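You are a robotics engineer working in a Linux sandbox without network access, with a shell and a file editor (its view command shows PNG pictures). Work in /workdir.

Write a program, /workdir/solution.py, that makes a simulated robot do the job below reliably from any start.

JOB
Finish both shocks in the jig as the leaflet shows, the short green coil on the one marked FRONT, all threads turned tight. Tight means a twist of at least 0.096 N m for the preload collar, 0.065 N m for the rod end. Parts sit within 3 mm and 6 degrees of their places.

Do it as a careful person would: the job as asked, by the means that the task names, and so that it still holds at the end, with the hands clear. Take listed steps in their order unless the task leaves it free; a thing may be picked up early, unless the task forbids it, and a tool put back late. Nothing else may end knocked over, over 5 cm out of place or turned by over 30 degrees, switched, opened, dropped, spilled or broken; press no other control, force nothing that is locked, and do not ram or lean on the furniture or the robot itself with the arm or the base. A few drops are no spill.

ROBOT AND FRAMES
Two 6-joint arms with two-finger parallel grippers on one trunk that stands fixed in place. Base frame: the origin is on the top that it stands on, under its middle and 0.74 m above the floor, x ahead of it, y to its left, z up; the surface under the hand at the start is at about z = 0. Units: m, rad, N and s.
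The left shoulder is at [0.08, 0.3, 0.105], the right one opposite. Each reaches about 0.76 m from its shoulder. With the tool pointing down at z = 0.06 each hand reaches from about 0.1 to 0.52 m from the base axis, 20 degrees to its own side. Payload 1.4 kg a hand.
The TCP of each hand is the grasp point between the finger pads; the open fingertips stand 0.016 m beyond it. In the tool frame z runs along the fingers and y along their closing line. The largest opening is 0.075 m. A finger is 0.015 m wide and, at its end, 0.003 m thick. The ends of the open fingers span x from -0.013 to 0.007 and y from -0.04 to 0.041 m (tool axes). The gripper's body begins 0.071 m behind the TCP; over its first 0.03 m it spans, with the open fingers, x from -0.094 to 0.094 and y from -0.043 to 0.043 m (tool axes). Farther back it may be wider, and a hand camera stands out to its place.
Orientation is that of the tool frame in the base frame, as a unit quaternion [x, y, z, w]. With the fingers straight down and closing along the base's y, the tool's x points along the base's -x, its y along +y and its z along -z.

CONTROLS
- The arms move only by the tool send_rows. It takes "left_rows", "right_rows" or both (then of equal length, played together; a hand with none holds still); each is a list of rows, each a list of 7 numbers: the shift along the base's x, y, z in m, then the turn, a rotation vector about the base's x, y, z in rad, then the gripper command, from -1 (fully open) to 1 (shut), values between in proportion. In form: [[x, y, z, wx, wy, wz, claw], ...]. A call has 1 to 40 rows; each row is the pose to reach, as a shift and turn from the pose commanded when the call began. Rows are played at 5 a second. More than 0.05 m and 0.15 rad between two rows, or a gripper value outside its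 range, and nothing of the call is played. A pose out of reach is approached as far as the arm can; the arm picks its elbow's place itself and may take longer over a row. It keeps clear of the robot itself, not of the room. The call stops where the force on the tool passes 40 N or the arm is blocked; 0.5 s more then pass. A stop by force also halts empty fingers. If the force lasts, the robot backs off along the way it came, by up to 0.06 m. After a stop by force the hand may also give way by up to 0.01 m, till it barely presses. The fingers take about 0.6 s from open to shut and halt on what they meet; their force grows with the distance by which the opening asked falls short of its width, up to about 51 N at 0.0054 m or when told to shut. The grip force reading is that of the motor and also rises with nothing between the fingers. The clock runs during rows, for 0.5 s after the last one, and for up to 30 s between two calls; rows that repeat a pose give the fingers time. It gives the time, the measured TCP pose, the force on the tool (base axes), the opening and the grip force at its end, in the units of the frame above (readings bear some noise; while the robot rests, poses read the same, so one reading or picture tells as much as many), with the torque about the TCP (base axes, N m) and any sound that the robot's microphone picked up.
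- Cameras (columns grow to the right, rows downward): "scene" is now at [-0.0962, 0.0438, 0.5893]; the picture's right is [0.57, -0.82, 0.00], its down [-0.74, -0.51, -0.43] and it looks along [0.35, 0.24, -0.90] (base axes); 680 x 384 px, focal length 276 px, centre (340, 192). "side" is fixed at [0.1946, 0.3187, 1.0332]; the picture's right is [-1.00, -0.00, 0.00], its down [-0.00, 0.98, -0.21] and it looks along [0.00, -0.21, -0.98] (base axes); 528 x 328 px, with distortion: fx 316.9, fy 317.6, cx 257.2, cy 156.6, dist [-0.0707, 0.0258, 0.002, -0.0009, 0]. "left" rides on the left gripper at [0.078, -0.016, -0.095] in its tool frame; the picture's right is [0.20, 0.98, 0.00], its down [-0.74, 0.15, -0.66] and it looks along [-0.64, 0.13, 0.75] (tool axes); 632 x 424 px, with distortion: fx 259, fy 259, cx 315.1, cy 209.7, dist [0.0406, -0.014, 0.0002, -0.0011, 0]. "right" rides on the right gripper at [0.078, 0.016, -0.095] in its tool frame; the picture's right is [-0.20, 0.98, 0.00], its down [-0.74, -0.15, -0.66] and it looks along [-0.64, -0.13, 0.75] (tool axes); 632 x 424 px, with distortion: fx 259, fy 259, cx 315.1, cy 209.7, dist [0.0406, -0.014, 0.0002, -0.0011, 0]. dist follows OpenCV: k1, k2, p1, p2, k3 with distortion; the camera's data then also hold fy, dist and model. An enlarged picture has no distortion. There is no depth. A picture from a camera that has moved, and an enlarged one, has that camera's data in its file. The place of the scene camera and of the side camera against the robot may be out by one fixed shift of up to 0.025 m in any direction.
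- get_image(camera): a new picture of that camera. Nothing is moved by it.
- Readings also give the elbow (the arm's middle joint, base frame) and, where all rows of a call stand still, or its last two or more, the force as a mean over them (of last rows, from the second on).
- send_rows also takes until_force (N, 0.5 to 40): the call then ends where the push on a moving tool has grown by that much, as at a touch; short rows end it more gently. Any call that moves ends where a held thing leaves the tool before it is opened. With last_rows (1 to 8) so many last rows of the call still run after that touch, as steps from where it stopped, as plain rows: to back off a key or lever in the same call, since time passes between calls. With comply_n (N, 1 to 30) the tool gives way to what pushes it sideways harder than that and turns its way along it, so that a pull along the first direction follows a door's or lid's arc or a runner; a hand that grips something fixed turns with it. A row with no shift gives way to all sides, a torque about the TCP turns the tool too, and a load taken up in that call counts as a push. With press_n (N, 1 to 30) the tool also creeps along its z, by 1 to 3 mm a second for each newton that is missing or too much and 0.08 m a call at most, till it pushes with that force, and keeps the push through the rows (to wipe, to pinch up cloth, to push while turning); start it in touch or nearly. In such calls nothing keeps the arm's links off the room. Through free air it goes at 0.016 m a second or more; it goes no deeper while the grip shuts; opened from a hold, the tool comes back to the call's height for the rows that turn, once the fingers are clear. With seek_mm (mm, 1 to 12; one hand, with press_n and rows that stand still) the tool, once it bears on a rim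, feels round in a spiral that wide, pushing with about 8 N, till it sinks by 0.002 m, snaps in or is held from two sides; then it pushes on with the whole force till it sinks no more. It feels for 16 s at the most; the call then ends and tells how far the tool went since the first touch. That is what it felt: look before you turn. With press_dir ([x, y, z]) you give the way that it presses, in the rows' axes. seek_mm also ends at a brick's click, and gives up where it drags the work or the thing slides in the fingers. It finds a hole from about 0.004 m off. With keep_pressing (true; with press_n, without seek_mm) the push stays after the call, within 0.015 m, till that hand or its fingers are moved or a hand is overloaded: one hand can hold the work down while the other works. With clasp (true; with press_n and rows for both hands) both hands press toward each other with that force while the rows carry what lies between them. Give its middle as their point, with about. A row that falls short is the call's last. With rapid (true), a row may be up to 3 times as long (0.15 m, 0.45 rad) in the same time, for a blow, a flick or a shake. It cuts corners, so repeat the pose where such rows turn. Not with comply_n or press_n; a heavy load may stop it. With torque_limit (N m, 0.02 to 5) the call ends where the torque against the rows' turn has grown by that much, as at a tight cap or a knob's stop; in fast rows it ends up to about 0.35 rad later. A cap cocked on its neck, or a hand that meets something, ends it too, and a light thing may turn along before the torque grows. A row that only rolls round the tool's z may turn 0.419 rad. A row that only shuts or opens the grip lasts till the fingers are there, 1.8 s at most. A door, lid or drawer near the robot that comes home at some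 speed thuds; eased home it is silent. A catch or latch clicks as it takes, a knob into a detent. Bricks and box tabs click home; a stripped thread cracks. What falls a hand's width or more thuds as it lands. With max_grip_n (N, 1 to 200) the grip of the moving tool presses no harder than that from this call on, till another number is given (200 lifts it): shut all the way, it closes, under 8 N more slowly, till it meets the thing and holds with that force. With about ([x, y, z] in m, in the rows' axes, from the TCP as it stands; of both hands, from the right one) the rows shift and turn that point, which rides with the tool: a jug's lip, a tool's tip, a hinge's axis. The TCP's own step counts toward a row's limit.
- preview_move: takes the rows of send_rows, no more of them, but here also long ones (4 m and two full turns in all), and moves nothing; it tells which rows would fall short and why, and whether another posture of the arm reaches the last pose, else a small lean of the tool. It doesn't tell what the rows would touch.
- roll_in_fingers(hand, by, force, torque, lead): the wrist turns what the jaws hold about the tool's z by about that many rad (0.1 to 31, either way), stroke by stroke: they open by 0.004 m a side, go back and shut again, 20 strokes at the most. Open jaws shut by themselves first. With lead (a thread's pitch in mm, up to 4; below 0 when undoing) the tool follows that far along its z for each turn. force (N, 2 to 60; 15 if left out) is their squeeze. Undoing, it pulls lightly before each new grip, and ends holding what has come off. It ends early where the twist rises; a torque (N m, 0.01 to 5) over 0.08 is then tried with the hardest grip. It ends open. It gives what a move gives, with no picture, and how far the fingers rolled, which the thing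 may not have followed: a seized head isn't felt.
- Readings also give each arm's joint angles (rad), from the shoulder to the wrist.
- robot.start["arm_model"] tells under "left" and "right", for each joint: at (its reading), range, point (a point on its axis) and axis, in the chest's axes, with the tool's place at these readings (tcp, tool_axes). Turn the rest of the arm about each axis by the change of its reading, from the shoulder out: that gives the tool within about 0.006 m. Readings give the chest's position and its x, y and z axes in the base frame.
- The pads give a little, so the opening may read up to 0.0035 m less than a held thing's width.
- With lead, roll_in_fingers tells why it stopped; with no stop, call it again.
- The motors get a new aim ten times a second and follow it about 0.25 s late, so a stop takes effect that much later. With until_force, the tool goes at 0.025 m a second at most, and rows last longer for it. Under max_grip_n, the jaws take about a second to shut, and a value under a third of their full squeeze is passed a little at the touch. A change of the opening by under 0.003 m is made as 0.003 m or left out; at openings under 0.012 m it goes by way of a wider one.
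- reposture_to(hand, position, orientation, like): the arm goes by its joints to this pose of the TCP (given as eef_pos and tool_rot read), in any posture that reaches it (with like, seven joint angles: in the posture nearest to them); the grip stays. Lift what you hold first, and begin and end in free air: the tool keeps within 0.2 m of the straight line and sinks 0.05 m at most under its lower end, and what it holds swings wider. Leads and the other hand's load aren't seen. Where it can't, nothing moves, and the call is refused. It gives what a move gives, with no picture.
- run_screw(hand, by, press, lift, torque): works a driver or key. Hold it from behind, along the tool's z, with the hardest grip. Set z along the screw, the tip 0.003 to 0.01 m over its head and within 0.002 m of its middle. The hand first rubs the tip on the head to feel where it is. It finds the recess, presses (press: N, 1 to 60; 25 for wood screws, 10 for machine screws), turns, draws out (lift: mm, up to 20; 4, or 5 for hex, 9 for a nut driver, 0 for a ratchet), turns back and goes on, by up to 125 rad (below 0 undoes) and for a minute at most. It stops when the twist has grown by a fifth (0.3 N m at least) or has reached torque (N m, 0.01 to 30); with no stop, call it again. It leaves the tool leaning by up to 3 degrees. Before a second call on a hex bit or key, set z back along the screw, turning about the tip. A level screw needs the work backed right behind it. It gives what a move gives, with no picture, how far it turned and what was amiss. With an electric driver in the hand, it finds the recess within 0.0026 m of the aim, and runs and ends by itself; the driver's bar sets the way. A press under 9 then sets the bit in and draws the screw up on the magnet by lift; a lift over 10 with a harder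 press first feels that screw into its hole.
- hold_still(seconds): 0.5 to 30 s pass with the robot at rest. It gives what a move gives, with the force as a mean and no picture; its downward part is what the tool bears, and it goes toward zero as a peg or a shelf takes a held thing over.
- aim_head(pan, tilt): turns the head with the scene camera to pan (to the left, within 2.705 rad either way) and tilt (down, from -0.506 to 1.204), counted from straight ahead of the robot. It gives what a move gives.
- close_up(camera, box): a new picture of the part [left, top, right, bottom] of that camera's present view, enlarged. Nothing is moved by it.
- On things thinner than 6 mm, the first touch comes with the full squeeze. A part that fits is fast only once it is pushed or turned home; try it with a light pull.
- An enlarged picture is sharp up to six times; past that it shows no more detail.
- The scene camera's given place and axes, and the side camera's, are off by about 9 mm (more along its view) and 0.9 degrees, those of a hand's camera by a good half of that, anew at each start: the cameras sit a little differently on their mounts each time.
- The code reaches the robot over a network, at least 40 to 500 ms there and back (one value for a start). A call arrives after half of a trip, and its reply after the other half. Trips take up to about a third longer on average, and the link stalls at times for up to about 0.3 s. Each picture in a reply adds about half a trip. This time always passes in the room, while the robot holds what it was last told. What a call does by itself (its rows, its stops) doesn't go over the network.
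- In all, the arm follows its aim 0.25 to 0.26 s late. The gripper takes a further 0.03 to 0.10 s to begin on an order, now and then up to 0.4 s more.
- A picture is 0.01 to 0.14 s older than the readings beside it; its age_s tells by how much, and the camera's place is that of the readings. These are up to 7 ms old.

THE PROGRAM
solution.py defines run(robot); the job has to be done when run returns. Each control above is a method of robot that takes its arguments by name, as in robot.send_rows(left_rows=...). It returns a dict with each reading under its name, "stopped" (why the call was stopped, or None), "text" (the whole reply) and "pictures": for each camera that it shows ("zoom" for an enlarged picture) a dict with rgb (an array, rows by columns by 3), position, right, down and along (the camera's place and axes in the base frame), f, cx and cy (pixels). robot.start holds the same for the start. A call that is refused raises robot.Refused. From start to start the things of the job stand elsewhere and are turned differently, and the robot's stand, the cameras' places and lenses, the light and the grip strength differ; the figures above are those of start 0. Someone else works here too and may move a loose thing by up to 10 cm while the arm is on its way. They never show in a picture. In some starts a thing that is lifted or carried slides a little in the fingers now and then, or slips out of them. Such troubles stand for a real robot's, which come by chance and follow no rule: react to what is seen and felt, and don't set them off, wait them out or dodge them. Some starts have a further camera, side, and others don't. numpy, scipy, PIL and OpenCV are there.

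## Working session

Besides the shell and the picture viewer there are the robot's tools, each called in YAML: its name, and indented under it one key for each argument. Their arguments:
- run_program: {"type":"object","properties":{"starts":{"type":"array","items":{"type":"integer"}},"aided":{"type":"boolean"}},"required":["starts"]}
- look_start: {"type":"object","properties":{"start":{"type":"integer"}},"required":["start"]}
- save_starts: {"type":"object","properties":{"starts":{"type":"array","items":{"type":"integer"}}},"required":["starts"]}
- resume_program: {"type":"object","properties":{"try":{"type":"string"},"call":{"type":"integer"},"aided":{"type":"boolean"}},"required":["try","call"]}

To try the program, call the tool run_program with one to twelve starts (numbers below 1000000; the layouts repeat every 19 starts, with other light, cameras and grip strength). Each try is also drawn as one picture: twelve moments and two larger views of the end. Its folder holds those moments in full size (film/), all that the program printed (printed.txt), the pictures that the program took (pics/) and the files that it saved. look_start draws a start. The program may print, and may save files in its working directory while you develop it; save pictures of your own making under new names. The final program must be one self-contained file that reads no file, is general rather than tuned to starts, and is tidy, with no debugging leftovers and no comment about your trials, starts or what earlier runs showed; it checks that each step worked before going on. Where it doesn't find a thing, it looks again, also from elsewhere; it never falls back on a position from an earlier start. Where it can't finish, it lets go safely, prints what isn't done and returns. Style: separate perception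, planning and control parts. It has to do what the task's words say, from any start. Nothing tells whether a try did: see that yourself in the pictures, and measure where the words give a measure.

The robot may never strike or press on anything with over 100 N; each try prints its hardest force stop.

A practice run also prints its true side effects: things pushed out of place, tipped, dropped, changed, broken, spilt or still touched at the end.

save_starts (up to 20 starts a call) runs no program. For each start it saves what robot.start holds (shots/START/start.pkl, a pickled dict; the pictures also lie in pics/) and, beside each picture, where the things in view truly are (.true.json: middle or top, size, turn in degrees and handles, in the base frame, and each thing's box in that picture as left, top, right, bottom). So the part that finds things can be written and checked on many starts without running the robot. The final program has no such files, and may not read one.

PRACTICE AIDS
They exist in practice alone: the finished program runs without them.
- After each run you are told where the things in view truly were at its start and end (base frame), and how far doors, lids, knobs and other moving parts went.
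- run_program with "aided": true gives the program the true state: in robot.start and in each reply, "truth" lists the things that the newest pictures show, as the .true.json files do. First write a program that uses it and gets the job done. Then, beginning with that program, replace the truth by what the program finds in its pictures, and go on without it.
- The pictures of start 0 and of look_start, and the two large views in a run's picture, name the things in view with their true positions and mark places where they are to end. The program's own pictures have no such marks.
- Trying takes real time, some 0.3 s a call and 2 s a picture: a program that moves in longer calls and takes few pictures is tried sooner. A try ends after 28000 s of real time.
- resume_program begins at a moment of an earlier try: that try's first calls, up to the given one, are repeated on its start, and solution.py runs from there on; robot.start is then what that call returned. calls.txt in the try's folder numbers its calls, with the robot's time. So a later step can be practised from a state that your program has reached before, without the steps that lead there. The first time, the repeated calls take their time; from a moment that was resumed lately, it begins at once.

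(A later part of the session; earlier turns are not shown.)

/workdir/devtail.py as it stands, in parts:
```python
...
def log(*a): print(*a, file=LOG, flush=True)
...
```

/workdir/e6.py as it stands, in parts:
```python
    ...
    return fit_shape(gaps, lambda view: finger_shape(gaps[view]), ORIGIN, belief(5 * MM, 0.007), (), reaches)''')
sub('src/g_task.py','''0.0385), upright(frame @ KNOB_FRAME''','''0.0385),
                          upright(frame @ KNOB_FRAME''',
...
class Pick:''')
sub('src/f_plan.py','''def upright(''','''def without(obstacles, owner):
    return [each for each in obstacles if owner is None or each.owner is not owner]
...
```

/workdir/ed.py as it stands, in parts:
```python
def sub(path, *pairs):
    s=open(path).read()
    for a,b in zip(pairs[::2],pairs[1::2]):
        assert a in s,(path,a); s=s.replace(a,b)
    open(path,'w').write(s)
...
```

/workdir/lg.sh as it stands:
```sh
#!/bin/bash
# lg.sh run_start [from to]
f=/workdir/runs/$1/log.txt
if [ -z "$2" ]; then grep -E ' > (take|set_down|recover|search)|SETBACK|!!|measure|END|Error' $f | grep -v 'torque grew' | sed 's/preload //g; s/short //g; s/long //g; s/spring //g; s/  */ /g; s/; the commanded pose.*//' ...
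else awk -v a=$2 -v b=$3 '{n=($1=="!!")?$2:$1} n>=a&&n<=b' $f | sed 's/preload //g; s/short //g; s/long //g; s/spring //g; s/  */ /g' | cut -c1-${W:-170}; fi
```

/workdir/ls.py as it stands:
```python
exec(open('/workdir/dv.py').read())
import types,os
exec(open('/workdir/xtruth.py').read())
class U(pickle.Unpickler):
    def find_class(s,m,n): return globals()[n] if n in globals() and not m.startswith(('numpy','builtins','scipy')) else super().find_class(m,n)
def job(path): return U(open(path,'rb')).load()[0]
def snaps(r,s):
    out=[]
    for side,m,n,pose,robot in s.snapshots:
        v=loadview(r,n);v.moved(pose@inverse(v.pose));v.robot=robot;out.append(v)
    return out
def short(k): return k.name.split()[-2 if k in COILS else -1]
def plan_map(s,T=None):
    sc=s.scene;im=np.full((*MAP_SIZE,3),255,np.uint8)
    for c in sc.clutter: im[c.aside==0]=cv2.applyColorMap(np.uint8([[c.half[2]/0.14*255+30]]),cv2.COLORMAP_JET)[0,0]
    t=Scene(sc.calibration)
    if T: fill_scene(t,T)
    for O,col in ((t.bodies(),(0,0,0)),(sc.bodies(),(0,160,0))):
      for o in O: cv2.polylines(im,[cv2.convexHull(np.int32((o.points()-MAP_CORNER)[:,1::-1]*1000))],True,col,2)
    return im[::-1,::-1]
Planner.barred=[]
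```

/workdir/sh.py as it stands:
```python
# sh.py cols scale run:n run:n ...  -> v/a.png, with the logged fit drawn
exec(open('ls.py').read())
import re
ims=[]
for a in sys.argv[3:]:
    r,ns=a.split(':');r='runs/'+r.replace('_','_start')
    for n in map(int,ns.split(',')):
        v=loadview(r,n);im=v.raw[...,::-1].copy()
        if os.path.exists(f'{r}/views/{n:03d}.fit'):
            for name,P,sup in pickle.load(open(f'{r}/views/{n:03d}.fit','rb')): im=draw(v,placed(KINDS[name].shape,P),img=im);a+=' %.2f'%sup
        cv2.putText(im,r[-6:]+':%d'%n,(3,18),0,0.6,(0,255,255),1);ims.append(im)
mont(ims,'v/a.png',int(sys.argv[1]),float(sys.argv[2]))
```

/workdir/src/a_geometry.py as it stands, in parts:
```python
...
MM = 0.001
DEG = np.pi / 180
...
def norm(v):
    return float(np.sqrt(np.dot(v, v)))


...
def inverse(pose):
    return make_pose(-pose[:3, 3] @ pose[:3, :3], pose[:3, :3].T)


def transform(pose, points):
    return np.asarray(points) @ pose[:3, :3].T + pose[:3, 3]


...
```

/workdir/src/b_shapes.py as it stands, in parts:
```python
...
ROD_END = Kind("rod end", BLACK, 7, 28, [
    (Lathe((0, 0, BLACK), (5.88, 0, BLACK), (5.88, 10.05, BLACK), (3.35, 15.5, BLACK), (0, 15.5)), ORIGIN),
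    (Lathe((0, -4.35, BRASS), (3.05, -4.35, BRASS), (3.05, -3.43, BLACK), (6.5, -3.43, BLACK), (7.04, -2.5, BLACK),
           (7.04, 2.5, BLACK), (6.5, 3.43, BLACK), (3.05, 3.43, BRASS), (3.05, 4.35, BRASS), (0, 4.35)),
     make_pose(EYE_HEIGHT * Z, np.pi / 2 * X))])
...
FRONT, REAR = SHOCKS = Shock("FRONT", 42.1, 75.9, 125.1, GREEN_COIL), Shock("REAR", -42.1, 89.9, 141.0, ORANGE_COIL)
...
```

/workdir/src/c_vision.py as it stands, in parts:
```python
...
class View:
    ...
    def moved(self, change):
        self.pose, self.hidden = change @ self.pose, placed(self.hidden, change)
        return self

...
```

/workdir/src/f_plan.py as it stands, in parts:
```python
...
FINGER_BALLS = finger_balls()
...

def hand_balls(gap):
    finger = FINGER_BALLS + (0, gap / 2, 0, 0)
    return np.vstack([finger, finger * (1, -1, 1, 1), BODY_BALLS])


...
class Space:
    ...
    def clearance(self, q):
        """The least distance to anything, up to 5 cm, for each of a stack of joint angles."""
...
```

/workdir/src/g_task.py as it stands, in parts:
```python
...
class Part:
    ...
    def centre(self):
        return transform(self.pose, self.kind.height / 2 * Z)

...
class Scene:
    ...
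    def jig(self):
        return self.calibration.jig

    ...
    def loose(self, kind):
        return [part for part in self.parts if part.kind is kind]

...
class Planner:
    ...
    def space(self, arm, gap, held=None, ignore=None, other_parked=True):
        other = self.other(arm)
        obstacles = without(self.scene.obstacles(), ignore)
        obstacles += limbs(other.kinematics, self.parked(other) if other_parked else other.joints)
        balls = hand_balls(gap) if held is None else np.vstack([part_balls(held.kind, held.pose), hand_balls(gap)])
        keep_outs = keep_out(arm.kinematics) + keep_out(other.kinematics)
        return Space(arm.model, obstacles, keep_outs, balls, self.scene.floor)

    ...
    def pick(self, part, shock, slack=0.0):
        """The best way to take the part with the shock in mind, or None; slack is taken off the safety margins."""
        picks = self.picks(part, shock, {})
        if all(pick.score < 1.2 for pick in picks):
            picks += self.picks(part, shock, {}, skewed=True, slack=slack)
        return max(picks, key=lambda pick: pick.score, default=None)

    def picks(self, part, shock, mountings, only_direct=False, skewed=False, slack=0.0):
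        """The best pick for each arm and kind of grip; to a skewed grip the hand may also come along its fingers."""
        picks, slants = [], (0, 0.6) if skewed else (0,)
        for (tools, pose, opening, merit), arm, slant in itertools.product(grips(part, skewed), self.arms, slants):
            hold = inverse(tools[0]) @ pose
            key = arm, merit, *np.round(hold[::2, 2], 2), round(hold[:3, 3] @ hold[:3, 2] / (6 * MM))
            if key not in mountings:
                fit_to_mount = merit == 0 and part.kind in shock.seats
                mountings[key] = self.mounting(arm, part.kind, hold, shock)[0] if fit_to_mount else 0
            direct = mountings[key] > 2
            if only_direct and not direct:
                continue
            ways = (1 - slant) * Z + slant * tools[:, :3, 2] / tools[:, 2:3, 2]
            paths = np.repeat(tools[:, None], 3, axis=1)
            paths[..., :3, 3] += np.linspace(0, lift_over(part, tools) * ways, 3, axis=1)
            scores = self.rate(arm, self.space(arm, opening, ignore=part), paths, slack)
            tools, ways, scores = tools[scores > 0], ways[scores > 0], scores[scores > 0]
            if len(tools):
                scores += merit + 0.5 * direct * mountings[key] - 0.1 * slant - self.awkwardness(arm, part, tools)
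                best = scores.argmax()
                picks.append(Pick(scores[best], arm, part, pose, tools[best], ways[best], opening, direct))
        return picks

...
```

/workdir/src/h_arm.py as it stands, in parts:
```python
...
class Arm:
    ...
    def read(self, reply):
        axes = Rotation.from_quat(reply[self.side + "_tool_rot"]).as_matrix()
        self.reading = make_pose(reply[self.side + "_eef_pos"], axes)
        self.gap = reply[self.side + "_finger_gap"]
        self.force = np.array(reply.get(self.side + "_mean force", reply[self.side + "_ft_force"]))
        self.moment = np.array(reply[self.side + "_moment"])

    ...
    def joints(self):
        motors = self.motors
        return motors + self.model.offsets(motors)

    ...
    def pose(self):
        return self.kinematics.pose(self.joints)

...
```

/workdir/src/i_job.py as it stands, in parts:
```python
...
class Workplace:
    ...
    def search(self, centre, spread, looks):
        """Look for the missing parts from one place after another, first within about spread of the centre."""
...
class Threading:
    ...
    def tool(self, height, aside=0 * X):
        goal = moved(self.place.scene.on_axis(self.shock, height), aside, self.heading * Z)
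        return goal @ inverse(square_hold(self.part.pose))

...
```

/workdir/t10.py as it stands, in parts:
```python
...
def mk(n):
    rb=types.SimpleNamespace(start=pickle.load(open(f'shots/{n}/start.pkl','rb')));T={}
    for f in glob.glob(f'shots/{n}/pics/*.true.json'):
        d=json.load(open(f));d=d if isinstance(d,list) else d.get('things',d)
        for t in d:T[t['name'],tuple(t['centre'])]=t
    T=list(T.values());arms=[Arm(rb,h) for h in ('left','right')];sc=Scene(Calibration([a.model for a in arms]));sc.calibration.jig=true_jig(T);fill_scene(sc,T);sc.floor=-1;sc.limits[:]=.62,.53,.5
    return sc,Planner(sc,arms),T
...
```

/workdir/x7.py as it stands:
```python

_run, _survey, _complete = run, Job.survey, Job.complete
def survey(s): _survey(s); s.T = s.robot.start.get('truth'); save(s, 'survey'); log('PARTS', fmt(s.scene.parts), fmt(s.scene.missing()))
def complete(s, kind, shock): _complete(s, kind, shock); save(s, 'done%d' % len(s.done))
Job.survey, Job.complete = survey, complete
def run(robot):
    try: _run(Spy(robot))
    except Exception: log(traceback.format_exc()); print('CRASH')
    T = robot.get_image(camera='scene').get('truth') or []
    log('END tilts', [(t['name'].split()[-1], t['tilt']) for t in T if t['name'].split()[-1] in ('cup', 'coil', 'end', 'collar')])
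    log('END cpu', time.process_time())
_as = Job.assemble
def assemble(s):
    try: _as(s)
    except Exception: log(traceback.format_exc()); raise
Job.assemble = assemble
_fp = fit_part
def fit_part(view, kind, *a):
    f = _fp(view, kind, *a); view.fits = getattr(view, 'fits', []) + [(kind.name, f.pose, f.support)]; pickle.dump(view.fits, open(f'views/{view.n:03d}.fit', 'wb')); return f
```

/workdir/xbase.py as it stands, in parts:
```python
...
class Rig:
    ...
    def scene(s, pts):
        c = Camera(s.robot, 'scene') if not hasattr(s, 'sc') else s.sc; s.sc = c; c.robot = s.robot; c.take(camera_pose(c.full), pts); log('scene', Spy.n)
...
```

```bash
cd /workdir && grep -n "rod end" runs/038_start63/log.txt | cut -c1-200 | head -60
```

```text
44: 96 fit_part rod end -> Fit(0.86,108,<[351.6  -0.3   6. ] z[ 0.55 -0.83 -0.1 ]>)
53: 108 fit_part rod end -> Fit(0.93,114,<[369.5 232.7   5.3] z[ 0.99 -0.03 -0.13]>)
55:PARTS [preload collar<[263.8   8.7   0.7] z[ 0. -0.  1.]>, preload collar<[191.6 213.8   3.8] z[ 0.01 -0.01  1.  ]>, spring cup<[ 358.1 -128.4    0.1] z[ 0.   -0.01  1.  ]>, short green coil<[ 243.
410:508 > complete rod end FRONT t=857
411: 508 > take Pick(left rod end<[369.5 232.7   7.3] z[ 0.99 -0.03 -0.13]> 2.83 th116 w23 False) t=857
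413:  512 fit_part rod end -> Fit(0.97,180,<[368.9 231.3   4.6] z[ 0.99 -0.04 -0.13]>)
415:  515 fit_part rod end -> Fit(0.93,176,<[369.2 230.9   4.5] z[ 0.99 -0.04 -0.13]>)
417:  517 fit_part rod end -> Fit(0.93,184,<[369.4 230.9   4.3] z[ 0.99 -0.04 -0.13]>)
420:   523 fit_part rod end -> Fit(0.93,168,<[364.1 231.3  37.8] z[ 0.99 -0.03 -0.16]>)
421:  523 check_hold left -> rod end<[22.2 -0.3  2.8] z[-0.89  0.01  0.46]>([0.363, 0.236, 0.037], 89.0, 99, {'foot
423:   525 fit_part rod end -> Fit(0.93,168,<[219.4  60.1  46.5] z[ 0.48 -0.87 -0.14]>)
424:  525 check_hold left -> rod end<[22.3 -0.3  2.7] z[-0.89  0.01  0.46]>([0.215, 0.052, 0.043], 30.0, 98, {'foot
428: 529 > take Pick(right rod end<[218.6  57.3   7.6] z[ 0.47 -0.87 -0.14]> 3.74 th-59 w23 True) t=906
430:  533 fit_part rod end -> Fit(0.89,145,<[221.9  58.7   8.2] z[ 0.48 -0.86 -0.15]>)
432:  535 fit_part rod end -> Fit(0.88,144,<[222.8  58.1   8.4] z[ 0.48 -0.86 -0.15]>)
434:  537 fit_part rod end -> Fit(0.89,152,<[222.3  58.3   8.1] z[ 0.48 -0.86 -0.15]>)
437:   542 fit_part rod end -> Fit(0.90,106,<[221.8  56.2  39.3] z[ 0.45 -0.88 -0.14]>)
438:  542 check_hold right -> rod end<[-14.5  -0.4  24. ] z[ 0.87  0.03 -0.5 ]>([0.212, 0.048, 0.036], 28.0, 98, {'foot
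441:   545 fit_part rod end -> Fit(0.92,115,<[321.3  44.6 139.5] z[ 0.01 -0.01  1.  ]>)
442:  545 check_hold right -> rod end<[-14.4  -0.3  23.9] z[ 0.87  0.03 -0.5 ]>([0.308, 0.049, 0.149], 80.0, 0, {'foot_
446:   549 fit_part rod end -> Fit(0.91,112,<[318.5  47.5 132.5] z[-0.  0.  1.]>)
447:  549 check_hold right -> rod end<[-14.4  -0.3  23.9] z[ 0.87  0.03 -0.5 ]>([0.305, 0.051, 0.142], 80.0, 0, {'foot_
458:   564 fit_part rod end -> Fit(0.93,113,<[318.4  48.4 130.9] z[0.01 0.01 1.  ]>)
459:  564 check_hold right -> rod end<[-14.5  -0.1  23.8] z[ 0.87  0.01 -0.49]>([0.305, 0.052, 0.141], 80.0, 1, {'foot_
468: 577 > tighten rod end FRONT t=1011
469:  577 strokes rod end FRONT -> Strokes(left p20 [  30. -120.])
470:  577 strokes rod end FRONT -> Strokes(left p20 [  30. -120.])
530:  652 fit_part rod end -> Fit(0.97,155,<[318.4  49.6 119.8] z[0.01 0.   1.  ]>)
533:  656 fit_part rod end -> Fit(0.98,156,<[318.   47.5 119.8] z[0.   0.01 1.  ]>)
536:  660 fit_part rod end -> Fit(0.93,163,<[318.4  48.6 119.3] z[ 0.   -0.01  1.  ]>)
537: 660 measure rod end FRONT -> 0.0014
539:660 > complete rod end REAR t=1229
540: 660 > take Pick(left rod end<[351.6  -0.3   6.9] z[ 0.55 -0.83 -0.1 ]> -0.68 th115 w27 False) t=1229
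542:  663 fit_part rod end -> Fit(0.76,139,<[351.2  -6.3   6.2] z[ 0.57 -0.82 -0.1 ]>)
544:  665 fit_part rod end -> Fit(0.74,147,<[350.4  -7.    6.6] z[ 0.57 -0.82 -0.1 ]>)
546:  667 fit_part rod end -> Fit(0.74,157,<[350.4  -6.3   6.7] z[ 0.57 -0.81 -0.1 ]>)
549:   673 fit_part rod end -> Fit(0.11,17,<[343.9  -5.    9.8] z[ 0.55 -0.83 -0.08]>)
550:   674 fit_part rod end -> Fit(0.54,117,<[343.8   4.2   5.9] z[ 0.5  -0.87 -0.03]>)
551:  674 check_hold left -> rod end<[22.9 -7.5 12.2] z[-0.78  0.49  0.4 ]>([0.342, -0.001, 0.006], -30.0, 98, {'fo
603:  708 fit_part rod end -> Fit(0.89,86,<[362.1   5.7   5.8] z[-0.51 -0.85 -0.13]>)
604: 708 > take Pick(right rod end<[362.1   5.7   7.5] z[-0.51 -0.85 -0.13]> 0.87 th-84 w19 False) t=1359
606:  712 fit_part rod end -> Fit(0.86,130,<[362.    5.9   6.5] z[-0.5  -0.84 -0.18]>)
608:  715 fit_part rod end -> Fit(0.84,125,<[362.5   6.5   6.4] z[-0.51 -0.84 -0.18]>)
610:  718 fit_part rod end -> Fit(0.86,128,<[362.3   6.4   6.1] z[-0.51 -0.84 -0.18]>)
613:   724 fit_part rod end -> Fit(0.82,138,<[359.4   1.4  32.5] z[-0.53 -0.84 -0.12]>)
614:  724 check_hold right -> rod end<[ 2.   0.2 12.9] z[ 0.99  0.01 -0.14]>([0.339, -0.004, 0.03], -31.0, 96, {'foo
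616:   726 fit_part rod end -> Fit(0.96,160,<[ 371.1 -154.5   37.2] z[-0.93  0.34 -0.12]>)
617:  726 check_hold right -> rod end<[ 2.2  0.2 12.7] z[ 0.99  0.   -0.14]>([0.347, -0.144, 0.035], -109.0, 97, {'f
621: 731 > take Pick(right rod end<[ 374.6 -155.     7.6] z[-0.92  0.36 -0.14]> 3.91 th-67 w23 True) t=1412
623:  735 fit_part rod end -> Fit(0.89,151,<[ 376.4 -155.8    8. ] z[-0.92  0.36 -0.16]>)
625:  738 fit_part rod end -> Fit(0.86,145,<[ 376.4 -156.     7.9] z[-0.92  0.36 -0.16]>)
627:  740 fit_part rod end -> Fit(0.88,150,<[ 376.2 -155.6    7.9] z[-0.92  0.36 -0.15]>)
630:   746 fit_part rod end -> Fit(0.91,107,<[ 372.6 -156.2   39.6] z[-0.92  0.36 -0.14]>)
631:  746 check_hold right -> rod end<[-14.3   0.1  20.4] z[ 0.92  0.01 -0.39]>([0.35, -0.147, 0.037], -110.0, 98, {'fo
634:   749 fit_part rod end -> Fit(0.90,106,<[318.5 -36.7 157.2] z[-0.01  0.01  1.  ]>)
635:  749 check_hold right -> rod end<[-14.2   0.1  20.2] z[ 0.92  0.01 -0.39]>([0.306, -0.033, 0.169], -161.0, 0, {'fo
639:   754 fit_part rod end -> Fit(0.93,111,<[318.5 -35.7 147.9] z[ 0. -0.  1.]>)
640:  754 check_hold right -> rod end<[-14.2   0.1  20.3] z[ 0.92  0.01 -0.39]>([0.305, -0.032, 0.16], -161.0, 0, {'foo
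651:   768 fit_part rod end -> Fit(0.91,106,<[316.9 -35.6 149.3] z[-0.   -0.02  1.  ]>)
652:  768 check_hold right -> rod end<[-14.5   0.2  21. ] z[ 0.92 -0.   -0.4 ]>([0.304, -0.032, 0.161], -160.0, 1, {'fo
```

```bash
cd /workdir && W=220 ./lg.sh 038_start63 660 700 | head -70; python3 sh.py 3 0.6 038_63:96,663,667,673,712,718
```

```text
 660 fit_part rod end -> Fit(0.93,163,<[318.4 48.6 119.3] z[ 0. -0.01 1. ]>)
 660 measure rod end FRONT -> 0.0014
660 > complete rod end REAR t=1229
 660 > take Pick(left rod end<[351.6 -0.3 6.9] z[ 0.55 -0.83 -0.1 ]> -0.68 th115 w27 False) t=1229
 662 settle -> [-0.5 0.5 1.3 -0.5 -0.7 -1. ]
 663 fit_part rod end -> Fit(0.76,139,<[351.2 -6.3 6.2] z[ 0.57 -0.82 -0.1 ]>)
 664 settle -> [ 0. 0.7 0.3 -0.1 -0.4 -0.4]
 665 fit_part rod end -> Fit(0.74,147,<[350.4 -7. 6.6] z[ 0.57 -0.82 -0.1 ]>)
 666 settle -> [ 0.4 -0.7 0.4 -0.1 -0.4 -0.4]
 667 fit_part rod end -> Fit(0.74,157,<[350.4 -6.3 6.7] z[ 0.57 -0.81 -0.1 ]>)
 670 settle -> [ 0.4 -1.1 5.8 -1. -0.3 -0.1]
 672 follow -> lag [ -7.8 -0.5 -34.4] j[ 9 -43 -71 71 -14 -13] F[-2.8 -1.8 -9.6] M[-0.09 -0.14 -0.15] gap 9.6 part <[343.6 -5.4 9.8] z[ 0.55 -0.83 -0.14]>
 673 fit_part rod end -> Fit(0.11,17,<[343.9 -5. 9.8] z[ 0.55 -0.83 -0.08]>)
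 674 fit_part rod end -> Fit(0.54,117,<[343.8 4.2 5.9] z[ 0.5 -0.87 -0.03]>)
 674 check_hold left -> rod end<[22.9 -7.5 12.2] z[-0.78 0.49 0.4 ]>([0.342, -0.001, 0.006], -30.0, 98, {'fo
 674 > set_down left REAR t=1258
 !! 675 send_rows stopped in row 7 (left hand): the force on the tool passed its limit at 49 N (the readings are from after the stop); the commanded pose is now the measured one ['stopped in row 7 (left hand): the force 
 675 SETBACK in set_down: stopped in row 7 (left hand): the force on the tool passed its limit at 49 N (the readings are from after the stop); the commanded pose is now the measured one
 675 > recover t=1267
 677 follow -> lag [ 1.1 2.3 -31. ] j[ 5 -64 -20 32 20 -34] F[ -5.3 2.3 -16.3] M[ 0.05 0. -0.1 ] gap 9.2 part <[342. -4.3 12. ] z[ 0.55 -0.81 -0.17]>
 677 > set_down left REAR t=1270
 !! 678 send_rows stopped in row 4 (left hand): the force on the tool passed its limit at 45 N (the readings are from after the stop); the commanded pose is now the measured one ['stopped in row 4 (left hand): the force 
 678 SETBACK in set_down: stopped in row 4 (left hand): the force on the tool passed its limit at 45 N (the readings are from after the stop); the commanded pose is now the measured one
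 678 > recover t=1276
 680 follow -> lag [ -0.2 1.2 -31. ] j[ 0 -36 -66 77 2 -11] F[ -8.1 3.2 -18.7] M[ 0.1 -0.19 -0.08] gap 9.2 part <[343.4 -3.2 13.7] z[ 0.52 -0.82 -0.21]>
 680 > set_down left REAR t=1279
 !! 681 send_rows stopped in row 5 (left hand): the force on the tool passed its limit at 46 N (the readings are from after the stop); the commanded pose is now the measured one ['stopped in row 5 (left hand): the force 
 681 SETBACK in set_down: stopped in row 5 (left hand): the force on the tool passed its limit at 46 N (the readings are from after the stop); the commanded pose is now the measured one
 681 > recover t=1286
 683 follow -> lag [ 0.7 1.9 -31. ] j[ 1 -43 -55 66 11 -14] F[ -4. 4.6 -17.2] M[ 0.04 -0.05 -0.03] gap 8.6 part <[339.9 -4.1 15. ] z[ 0.61 -0.76 -0.23]>
 683 > set_down left REAR t=1288
 !! 684 send_rows stopped in row 4 (left hand): the force on the tool passed its limit at 44 N (the readings are from after the stop); the commanded pose is now the measured one ['stopped in row 4 (left hand): the force 
 684 SETBACK in set_down: stopped in row 4 (left hand): the force on the tool passed its limit at 44 N (the readings are from after the stop); the commanded pose is now the measured one
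 684 > recover t=1295
 686 follow -> lag [ -0.4 0.8 -31.4] j[ 0 -32 -74 84 0 -7] F[ -6.2 3.3 -16.6] M[ 0.08 -0.12 -0.04] gap 8.6 part <[341. -3.4 15.8] z[ 0.59 -0.76 -0.25]>
 686 > set_down left REAR t=1297
 !! 687 send_rows stopped in row 5 (left hand): the force on the tool passed its limit at 40 N (the readings are from after the stop); the commanded pose is now the measured one ['stopped in row 5 (left hand): the force 
 687 SETBACK in set_down: stopped in row 5 (left hand): the force on the tool passed its limit at 40 N (the readings are from after the stop); the commanded pose is now the measured one
 687 > recover t=1304
 689 follow -> lag [ 1.2 1.8 -30.8] j[ 2 -46 -47 58 14 -18] F[ -5.8 3.7 -16.4] M[0.1 0.06 0.09] gap 8.3 part <[343. -2.1 16.2] z[ 0.54 -0.81 -0.25]>
 689 > set_down left REAR t=1306
 !! 690 send_rows stopped in row 5 (left hand): the force on the tool passed its limit at 44 N (the readings are from after the stop); the commanded pose is now the measured one ['stopped in row 5 (left hand): the force 
 690 SETBACK in set_down: stopped in row 5 (left hand): the force on the tool passed its limit at 44 N (the readings are from after the stop); the commanded pose is now the measured one
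 690 > recover t=1313
 692 follow -> lag [ 0.9 2.2 -30.8] j[ 5 -40 -55 63 23 -19] F[ -4.7 1.8 -14.9] M[ 0.08 -0.1 0.06] gap 7.9 part <[344.8 -0.9 16.1] z[ 0.48 -0.84 -0.24]>
 692 > set_down left REAR t=1316
 !! 693 send_rows stopped in row 5 (left hand): the force on the tool passed its limit at 40 N (the readings are from after the stop); the commanded pose is now the measured one ['stopped in row 5 (left hand): the force 
 693 SETBACK in set_down: stopped in row 5 (left hand): the force on the tool passed its limit at 40 N (the readings are from after the stop); the commanded pose is now the measured one
 693 > recover t=1323
 695 follow -> lag [ 0.9 1.6 -30.7] j[ 6 -47 -45 56 22 -18] F[ -5.7 1.4 -16.2] M[0.1 0.04 0.11] gap 7.9 part <[345.9 -0.4 15.8] z[ 0.46 -0.86 -0.23]>
 695 > set_down left REAR t=1325
 !! 696 send_rows stopped in row 4 (left hand): the force on the tool passed its limit at 42 N (the readings are from after the stop); the commanded pose is now the measured one ['stopped in row 4 (left hand): the force 
 696 SETBACK in set_down: stopped in row 4 (left hand): the force on the tool passed its limit at 42 N (the readings are from after the stop); the commanded pose is now the measured one
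 696 > recover t=1332
 698 follow -> lag [ -0. 0.7 -28.8] j[ 0 -36 -56 64 1 -5] F[ -5.2 3.1 -14.3] M[ 0.11 -0.04 0.04] gap 7.9 part <[346.4 -0.4 17.7] z[ 0.44 -0.85 -0.28]>
 698 > set_down left REAR t=1334
 !! 699 send_rows stopped in row 4 (left hand): the force on the tool passed its limit at 45 N (the readings are from after the stop); the commanded pose is now the measured one ['stopped in row 4 (left hand): the force 
 699 SETBACK in set_down: stopped in row 4 (left hand): the force on the tool passed its limit at 45 N (the readings are from after the stop); the commanded pose is now the measured one
 699 > recover t=1341
```

View /workdir/v/a.png

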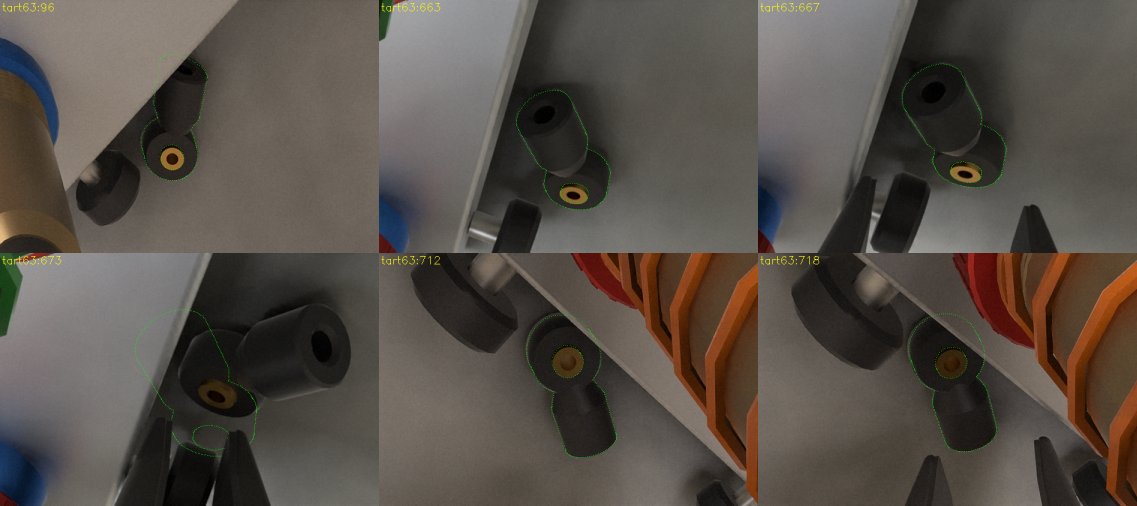

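```bash
cd /workdir && cat ed.py t10.py; cat xtruth.py | head -60; ls shots | wc -l
```

```text
def sub(path, *pairs):
    s=open(path).read()
    for a,b in zip(pairs[::2],pairs[1::2]):
        assert a in s,(path,a); s=s.replace(a,b)
    open(path,'w').write(s)
def between(path,a,b,new):
    s=open(path).read(); i=s.index(a); j=s.index(b,i) if b else len(s); open(path,'w').write(s[:i]+new+s[j:])
exec(open('dv.py').read())
import json,types
exec(open('xtruth.py').read())
def mk(n):
    rb=types.SimpleNamespace(start=pickle.load(open(f'shots/{n}/start.pkl','rb')));T={}
    for f in glob.glob(f'shots/{n}/pics/*.true.json'):
        d=json.load(open(f));d=d if isinstance(d,list) else d.get('things',d)
        for t in d:T[t['name'],tuple(t['centre'])]=t
    T=list(T.values());arms=[Arm(rb,h) for h in ('left','right')];sc=Scene(Calibration([a.model for a in arms]));sc.calibration.jig=true_jig(T);fill_scene(sc,T);sc.floor=-1;sc.limits[:]=.62,.53,.5
    return sc,Planner(sc,arms),T
if __name__=='__main__':
  for n in map(int,sys.argv[1:]):
    sc,pl,T=mk(n);out=[];t0=time.time()
    for step in range(4):
        for shock in SHOCKS:
            kind=list(shock.seats)[step];c=[p for p in sc.parts if p.kind is kind]
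            P=[p for p in (pl.pick(p,shock) for p in c) if p]
            if not P: out.append('%s NONE%d'%(kind.name[-3:],len(c))+''.join(str((p.centre*1000).round()) for p in c))
            else:
                p=max(P,key=lambda p:p.score);sc.parts.remove(p.part);H=inverse(p.tool)@p.pose;o='%s %s%.1f/%d'%(kind.name[-3:]+('' if p.direct else '%d'%(p.opening*1000)),p.arm.side[0],p.score,np.arctan2(-H[0,2],-H[2,2])/DEG)
                if not p.direct:
                    p.arm.pick=p;p.arm.gap=p.opening-.008;p.arm.held=Part(kind,H);R=pl.relay(p.arm,shock)@H;p.arm.held=None;p=pl.pick(Part(kind,R),shock);H=inverse(p.tool)@p.pose
                    o+='>%s%.1f/%d%s'%(p.arm.side[0],p.score,np.arctan2(-H[0,2],-H[2,2])/DEG,'' if p.direct else 'NO')
                out.append(o)
            sc.mounted[shock].append(kind)
            if step in (0,3):
                sw=lambda:getattr(pl.strokes(kind,shock),'sweep',0)/DEG
                if sw()<55:
                    b=pl.blocker(shock,lambda:sw()>55);out[-1]+='[%d %s]'%(sw(),b and b.part.kind.name[:5])
                    if b:
                        sc.parts.remove(b.part);b.arm.pick=b;b.arm.gap=b.opening-.008;b.arm.held=Part(b.part.kind,inverse(b.tool)@b.pose);sc.parts.append(Part(b.part.kind,pl.relay(b.arm,FRONT)@b.arm.held.pose));b.arm.held=None
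                out[-1]+='(%d)'%sw()
    print(n,' | '.join(out),'%.0fs'%(time.time()-t0),flush=True)
KINDS = {k.name: k for k in (COLLAR, CUP, ROD_END, GREEN_COIL, ORANGE_COIL)}
def true_jig(T):
    l = min((t for t in T if t['name'] == 'leaflet'), key=lambda t: t['centre'][1])['centre']
    return make_pose([0.305 if l[0] > 0.5 else 0.255, l[1] + 0.51, 0])
def fill_scene(sc, T):
    A = ORIGIN if sc.jig is None else sc.jig @ inverse(true_jig(T)); sc.parts = []; sc.furniture = []
    for t in T:
        P = A @ make_pose(t['centre'], (0, 0, t['yaw'] * DEG)); h = np.array(t['size']) / 2
        if t['name'] == 'leaflet': sc.furniture.append(Obstacle(P @ make_pose((0, -0.096, -0.133), (-0.56, 0, 0)) @ make_pose((0, 0.02, 0.165)), (0.235, 0.02, 0.165), doubt=0.003))
        elif t['name'] in KINDS:
            k = KINDS[t['name']]
            if t['tilt'] > 60: P = P @ make_pose(turn=(t['tilt'] * DEG, 0, 0))
            sc.parts.append(Part(k, P @ make_pose((0, 0, -k.height / 2))))
        elif t['name'] == 'peg board': sc.furniture += [upright(P, h[:2], -0.01, -0.002)] + [upright(P @ make_pose((*p * MM, 0)), 0.009, -0.01, 0.009) for p in PEG_PLACES]
        else: sc.furniture.append(Obstacle(P, h))
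19
```

```bash
cd /workdir && python3 - <<'E'
exec(open('ed.py').read())
sub('src/f_plan.py','''def hand_balls(gap):
    finger = FINGER_BALLS + (0, gap / 2, 0, 0)
''','''def hand_balls(gaps):
    """Balls that fill the hand, with the fingers at one gap or at several."""
    finger = np.vstack([FINGER_BALLS + (0, gap / 2, 0, 0) for gap in np.atleast_1d(gaps)])
''')
sub('src/g_task.py','''self.space(arm, opening, ignore=part), paths, slack)''','''self.space(arm, (opening, 2 * part.kind.radius), ignore=part), paths, slack)''')
E
./mk.sh xtruth.py xjob.py x7.py
cat > t41.py <<'E'
exec(open('ls.py').read())
s=job(f'runs/{sys.argv[1]}/done6.pkl');P=s.planner
part=s.scene.loose(ROD_END)[0]
print(transform(inverse(s.scene.jig),part.centre)*1000, part.pose[:3,2])
for sl in (0,1,2,3,5,7):
   t0=time.time()
   for p in sorted(P.picks(part,REAR,{},skewed=True,slack=sl*MM),key=lambda p:-p.score)[:3]:
    a=p.arm;out=[]
    for lift in (0,p.lift/2,p.lift):
        q=a.kinematics.joints(moved(p.tool,lift*p.way))
        out+=[round(P.space(a,g,ignore=part).clearance(q[None])[0]*1000,1) for g in (p.opening,.014)]
    print(sl,a.side,round(p.score,2),p.tool[:3,0].round(2),p.tool[:3,2].round(2),p.way.round(2),round(p.opening*1000),out,round(time.time()-t0))
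E
python3 t41.py 038_start63; python3 t10.py 6 13
```

```text
[ 41.13 -17.35   5.45] [ 0.55 -0.83 -0.1 ]
0 left -0.8 [-0.12  0.71 -0.69] [-0.21 -0.7  -0.68] [0. 0. 1.] 28 [np.float64(1.8), np.float64(3.5), np.float64(3.2), np.float64(6.0), np.float64(7.1), np.float64(7.1)] 7
0 left -0.83 [-0.13  0.82 -0.56] [-0.08 -0.57 -0.82] [0. 0. 1.] 28 [np.float64(0.1), np.float64(1.8), np.float64(2.1), np.float64(3.0), np.float64(5.4), np.float64(8.5)] 7
0 left -0.85 [-0.14  0.9  -0.41] [-0.11 -0.42 -0.9 ] [0. 0. 1.] 28 [np.float64(0.7), np.float64(0.1), np.float64(1.9), np.float64(4.9), np.float64(4.6), np.float64(11.4)] 7
1 left -0.5 [-0.12  0.71 -0.69] [-0.21 -0.7  -0.68] [0. 0. 1.] 28 [np.float64(1.8), np.float64(3.5), np.float64(3.2), np.float64(6.0), np.float64(7.1), np.float64(7.1)] 7
1 left -0.53 [-0.13  0.82 -0.56] [-0.08 -0.57 -0.82] [0. 0. 1.] 28 [np.float64(0.1), np.float64(1.8), np.float64(2.1), np.float64(3.0), np.float64(5.4), np.float64(8.5)] 7
1 left -0.55 [-0.14  0.9  -0.41] [-0.11 -0.42 -0.9 ] [0. 0. 1.] 28 [np.float64(0.7), np.float64(0.1), np.float64(1.9), np.float64(4.9), np.float64(4.6), np.float64(11.4)] 7
2 left -0.2 [-0.12  0.71 -0.69] [-0.21 -0.7  -0.68] [0. 0. 1.] 28 [np.float64(1.8), np.float64(3.5), np.float64(3.2), np.float64(6.0), np.float64(7.1), np.float64(7.1)] 7
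2 left -0.24 [-0.13  0.82 -0.56] [-0.08 -0.57 -0.82] [0. 0. 1.] 28 [np.float64(0.1), np.float64(1.8), np.float64(2.1), np.float64(3.0), np.float64(5.4), np.float64(8.5)] 7
2 left -0.26 [-0.14  0.9  -0.41] [-0.11 -0.42 -0.9 ] [0. 0. 1.] 28 [np.float64(0.7), np.float64(0.1), np.float64(1.9), np.float64(4.9), np.float64(4.6), np.float64(11.4)] 7
3 left 0.1 [-0.12  0.71 -0.69] [-0.21 -0.7  -0.68] [0. 0. 1.] 28 [np.float64(1.8), np.float64(3.5), np.float64(3.2), np.float64(6.0), np.float64(7.1), np.float64(7.1)] 7
3 left 0.06 [-0.13  0.82 -0.56] [-0.08 -0.57 -0.82] [0. 0. 1.] 28 [np.float64(0.1), np.float64(1.8), np.float64(2.1), np.float64(3.0), np.float64(5.4), np.float64(8.5)] 7
3 left 0.04 [-0.14  0.9  -0.41] [-0.11 -0.42 -0.9 ] [0. 0. 1.] 28 [np.float64(0.7), np.float64(0.1), np.float64(1.9), np.float64(4.9), np.float64(4.6), np.float64(11.4)] 7
5 left 0.66 [-0.13  0.82 -0.56] [-0.08 -0.57 -0.82] [0. 0. 1.] 28 [np.float64(0.1), np.float64(1.8), np.float64(2.1), np.float64(3.0), np.float64(5.4), np.float64(8.5)] 7
5 left 0.64 [-0.14  0.9  -0.41] [-0.11 -0.42 -0.9 ] [0. 0. 1.] 28 [np.float64(0.7), np.float64(0.1), np.float64(1.9), np.float64(4.9), np.float64(4.6), np.float64(11.4)] 7
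5 right 0.63 [ 0.11 -0.8  -0.59] [-0.25  0.55 -0.8 ] [0. 0. 1.] 28 [np.float64(0.4), np.float64(3.3), np.float64(2.2), np.float64(5.6), np.float64(4.9), np.float64(8.6)] 7
7 left 0.96 [-0.13  0.82 -0.56] [-0.08 -0.57 -0.82] [0. 0. 1.] 28 [np.float64(0.1), np.float64(1.8), np.float64(2.1), np.float64(3.0), np.float64(5.4), np.float64(8.5)] 8
7 left 0.92 [-0.14  0.9  -0.41] [-0.11 -0.42 -0.9 ] [0. 0. 1.] 28 [np.float64(0.0), np.float64(2.0), np.float64(1.3), np.float64(4.4), np.float64(5.1), np.float64(11.8)] 8
7 right 0.9 [ 0.29 -0.79 -0.54] [-0.34  0.44 -0.83] [0. 0. 1.] 19 [np.float64(-0.4), np.float64(1.8), np.float64(1.9), np.float64(3.6), np.float64(7.9), np.float64(7.9)] 8
6 lar l4.1/29(90) | lar r4.1/40(110) | oil l4.3/29 | oil r4.2/40 | cup l4.2/29 | cup l4.1/29 | end23 l2.9/116>r3.8/92(170) | end34 l-1.3/6>r3.9/-59(140) 41s
13 lar r4.2/29(200) | lar39 l-0.4/-9>r4.1/20(130) | oil l4.2/29 | oil l3.8/80 | cup l4.2/29 | cup l4.1/40 | end l3.6/92(170) | end23 l2.5/-99>l4.0/92(169) 42s
```

```bash
cd /workdir && python3 - <<'E'
exec(open('ed.py').read())
sub('src/g_task.py','''self.space(arm, (opening, 2 * part.kind.radius), ignore=part), paths, slack)''','''self.space(arm, (opening, opening / 2, 0), ignore=part), paths, slack)''')
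E
./mk.sh xtruth.py xjob.py x7.py
cat > t42.py <<'E'
import sys
a=sys.argv[1:];__name__='x'
exec(open('t10.py').read())
for n in range(19):
    sc,pl,T=mk(n)
    print(n,sc.jig[:2,3].round(3),[(p.kind.name[-3:],*map(int,(transform(inverse(sc.jig),p.centre)*1000)[:2].round())) for p in sc.parts])
E
python3 t42.py; python3 t41.py 038_start63 | sed 's/np.float64//g' | head -12
```

```text
0 [0.3  0.11] [('oil', 57, -147), ('cup', -139, -38), ('oil', 8, 336), ('cup', -114, -89), ('lar', -142, -168), ('end', -245, -234), ('lar', 66, 271), ('end', 94, -47)]
1 [0.3  0.01] [('oil', 72, -150), ('cup', -110, -205), ('oil', -75, 147), ('cup', -4, -89), ('lar', 54, 65), ('end', -51, -31), ('lar', -102, 8), ('end', 59, 115)]
2 [0.26 0.06] [('oil', -3, -100), ('cup', -2, 98), ('oil', 5, 325), ('cup', -203, 6), ('lar', 75, -240), ('end', 97, -231), ('lar', -83, -69), ('end', 79, -151)]
3 [0.26 0.01] [('oil', 126, -96), ('cup', 100, 43), ('oil', 91, 107), ('cup', -147, -112), ('lar', -88, -74), ('end', -68, 5), ('lar', 64, -68), ('end', -121, 106)]
4 [0.3  0.11] [('oil', -11, -150), ('cup', -80, -72), ('oil', 27, 279), ('cup', -140, 52), ('lar', 88, -259), ('end', 69, -118), ('lar', -91, -1), ('end', -45, -59)]
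5 [ 0.3  -0.09] [('oil', -4, -121), ('cup', -157, -162), ('oil', -95, 276), ('cup', -190, -19), ('lar', -3, -262), ('end', 48, -255), ('lar', -43, 27), ('end', -109, 44)]
6 [0.3  0.01] [('oil', -75, -148), ('cup', 44, -136), ('oil', 2, 165), ('cup', 8, 291), ('lar', -53, -1), ('end', 39, -20), ('lar', -128, 204), ('end', 61, 225)]
7 [0.3  0.01] [('oil', 11, -145), ('cup', -68, -146), ('oil', -82, 156), ('cup', -152, -66), ('lar', -162, -153), ('end', -89, -280), ('lar', 50, 139), ('end', -24, 267)]
8 [0.3  0.11] [('oil', 104, -56), ('cup', -208, -263), ('oil', 73, 315), ('cup', -43, -28), ('lar', -88, 33), ('end', -194, -193), ('lar', -122, 114), ('end', 108, 23)]
9 [ 0.3  -0.04] [('oil', 39, -75), ('cup', 79, -208), ('oil', 80, 211), ('cup', -111, 142), ('lar', -83, -53), ('end', -224, -92), ('lar', -80, 52), ('end', -40, 0)]
10 [0.3  0.01] [('oil', -45, -119), ('cup', 78, -267), ('oil', 96, 120), ('cup', 104, 66), ('lar', -164, -78), ('end', 88, -131), ('lar', -48, 26), ('end', 155, 278)]
11 [0.3  0.01] [('oil', 18, -151), ('cup', 83, -60), ('oil', -64, 104), ('cup', -92, 333), ('lar', -205, -150), ('end', -122, -49), ('lar', 88, 100), ('end', -136, -148)]
12 [0.26 0.01] [('oil', 76, -47), ('cup', -90, -19), ('oil', 68, 122), ('cup', -59, 81), ('lar', -143, -40), ('end', 86, -102), ('lar', -161, 115), ('end', -138, 196)]
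13 [ 0.3  -0.09] [('oil', -58, 2), ('cup', -168, -50), ('oil', 119, 248), ('cup', -131, 4), ('lar', 86, -114), ('end', 64, 78), ('lar', 175, 265), ('end', -164, 265)]
14 [0.3  0.11] [('oil', 58, -28), ('cup', -60, -231), ('oil', -13, 214), ('cup', -144, 58), ('lar', -46, 90), ('end', -139, -10), ('lar', -126, -88), ('end', -49, 27)]
15 [ 0.3  -0.09] [('oil', 38, -118), ('cup', -152, -163), ('oil', 46, 290), ('cup', -90, -12), ('lar', -80, -134), ('end', 91, -269), ('lar', -119, 326), ('end', -81, 199)]
16 [0.3  0.01] [('oil', -18, -114), ('cup', -171, -134), ('oil', 115, 256), ('cup', -186, 46), ('lar', 6, -251), ('end', -16, 106), ('lar', -63, -33), ('end', -81, 279)]
17 [0.3  0.01] [('oil', 16, -193), ('cup', 36, -82), ('oil', -94, 230), ('cup', -134, -99), ('lar', -63, 25), ('end', 60, -23), ('lar', 54, 97), ('end', -55, -65)]
18 [0.3  0.01] [('oil', 34, -108), ('cup', 98, -89), ('oil', 84, 37), ('cup', -44, 26), ('lar', 96, -169), ('end', -175, -206), ('lar', 158, 272), ('end', -100, -52)]
[ 41.13 -17.35   5.45] [ 0.55 -0.83 -0.1 ]
0 left -0.8 [-0.12  0.71 -0.69] [-0.21 -0.7  -0.68] [0. 0. 1.] 28 [(1.8), (3.5), (3.2), (6.0), (7.1), (7.1)] 10
0 left -0.83 [-0.13  0.82 -0.56] [-0.08 -0.57 -0.82] [0. 0. 1.] 28 [(0.1), (1.8), (2.1), (3.0), (5.4), (8.5)] 10
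0 left -0.85 [-0.14  0.9  -0.41] [-0.11 -0.42 -0.9 ] [0. 0. 1.] 28 [(0.7), (0.1), (1.9), (4.9), (4.6), (11.4)] 10
1 left -0.5 [-0.12  0.71 -0.69] [-0.21 -0.7  -0.68] [0. 0. 1.] 28 [(1.8), (3.5), (3.2), (6.0), (7.1), (7.1)] 9
1 left -0.53 [-0.13  0.82 -0.56] [-0.08 -0.57 -0.82] [0. 0. 1.] 28 [(0.1), (1.8), (2.1), (3.0), (5.4), (8.5)] 9
1 left -0.55 [-0.14  0.9  -0.41] [-0.11 -0.42 -0.9 ] [0. 0. 1.] 28 [(0.7), (0.1), (1.9), (4.9), (4.6), (11.4)] 9
2 left -0.2 [-0.12  0.71 -0.69] [-0.21 -0.7  -0.68] [0. 0. 1.] 28 [(1.8), (3.5), (3.2), (6.0), (7.1), (7.1)] 9
2 left -0.24 [-0.13  0.82 -0.56] [-0.08 -0.57 -0.82] [0. 0. 1.] 28 [(0.1), (1.8), (2.1), (3.0), (5.4), (8.5)] 9
2 left -0.26 [-0.14  0.9  -0.41] [-0.11 -0.42 -0.9 ] [0. 0. 1.] 28 [(0.7), (0.1), (1.9), (4.9), (4.6), (11.4)] 9
3 left 0.1 [-0.12  0.71 -0.69] [-0.21 -0.7  -0.68] [0. 0. 1.] 28 [(1.8), (3.5), (3.2), (6.0), (7.1), (7.1)] 9
3 left 0.06 [-0.13  0.82 -0.56] [-0.08 -0.57 -0.82] [0. 0. 1.] 28 [(0.1), (1.8), (2.1), (3.0), (5.4), (8.5)] 9
```

```bash
cd /workdir; cat > t43.py <<'E'
import sys
a=sys.argv[1:];__name__='x'
exec(open('t10.py').read())
sc,pl,T=mk(6)
part=[p for p in sc.parts if p.kind is ROD_END][0]
base=part.pose.copy();c=part.centre.copy()
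for yaw in range(0,360,45):
  out=[]
  part.pose=moved(base,0*X,yaw*DEG*Z,c)
  sc.parts=[part]
  for m in (0,1):
    sc.mounted={s:list(s.seats)[:3*m] for s in SHOCKS}
    p=pl.pick(part,REAR)
    if p:
        q=p.arm.kinematics.joints(p.tool)
        out.append('%s %.2f w%d c%.1f'%(p.arm.side,p.score,round(p.opening*1000),pl.space(p.arm,(p.opening,0),ignore=part).clearance(q[None])[0]*1000))
    else: out.append(None)
  print(yaw,out,flush=True)
E
timeout 500 python3 t43.py
```

```text
0 ['left -0.94 w34 c0.6', 'left -1.28 w34 c1.1']
45 ['right 0.04 w20 c1.4', 'right 0.04 w20 c1.4']
90 ['right 0.80 w20 c7.2', 'left -0.77 w28 c1.1']
135 ['left 0.23 w20 c1.7', 'left 0.21 w20 c2.0']
180 ['left -0.92 w34 c1.1', 'right -1.67 w34 c0.0']
225 ['left 0.31 w19 c3.8', 'left 0.31 w19 c3.8']
270 ['right 0.97 w19 c8.8', 'right 0.68 w19 c8.8']
315 ['left 0.68 w19 c4.0', 'left 0.64 w19 c4.8']
```

```bash
cd /workdir && python3 - <<'E'
import re,glob,numpy as np
lags=[];fin=[]
for f in sorted(glob.glob('runs/03[4-8]_*/log.txt')):
    L=open(f).read().split('\n')
    for i,l in enumerate(L):
        m=re.search(r'follow -> lag \[([^\]]*)\]',l)
        if m:
            v=np.array(m.group(1).split(),float)
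            if v[2]<-7: lags.append((f[5:16],l.split()[0],float(v[2])))
        if '> take' in l:
            s=[x for x in L[i+1:i+9] if 'settle' in x]
            if len(s)==4:
                m=re.search(r'\[([^\]]*)\]',s[3])
                if m:
                    v=np.array(m.group(1).split(),float);fin.append((round(float(np.linalg.norm(v[:3])),1),f[5:16],l.split()[0],l.split()[5][:5],re.search(r'> (-?\d\.\d\d) th',l).group(1)))
print(lags);fin.sort(reverse=True);print(len(fin),fin[:14])
print([x for x in fin if float(x[-1])<1.3])
E
```

```text
[]
266 [(5.9, '038_start63', '660', 'end<[', '-0.68'), (3.7, '036_start58', '338', 'green', '4.24'), (3.5, '034_start51', '190', 'colla', '-0.20'), (3.4, '034_start44', '678', 'end<[', '-0.64'), (3.3, '036_start61', '90', 'colla', '4.14'), (2.9, '034_start53', '408', 'green', '2.40'), (2.7, '038_start75', '389', 'orang', '4.22'), (2.7, '036_start52', '473', 'end<[', '3.38'), (2.6, '038_start72', '388', 'green', '2.78'), (2.6, '034_start49', '313', 'green', '4.26'), (2.5, '036_start67', '572', 'end<[', '0.56'), (2.5, '034_start54', '632', 'end<[', '1.77'), (2.4, '038_start64', '402', 'cup<[', '3.60'), (2.4, '034_start51', '641', 'end<[', '3.93')]
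[(5.9, '038_start63', '660', 'end<[', '-0.68'), (3.5, '034_start51', '190', 'colla', '-0.20'), (3.4, '034_start44', '678', 'end<[', '-0.64'), (2.5, '036_start67', '572', 'end<[', '0.56'), (1.4, '038_start63', '708', 'end<[', '0.87'), (1.0, '038_start70', '185', 'colla', '0.04'), (0.6, '038_start50', '630', 'end<[', '0.30'), (0.5, '038_start69', '606', 'end<[', '0.48')]
```

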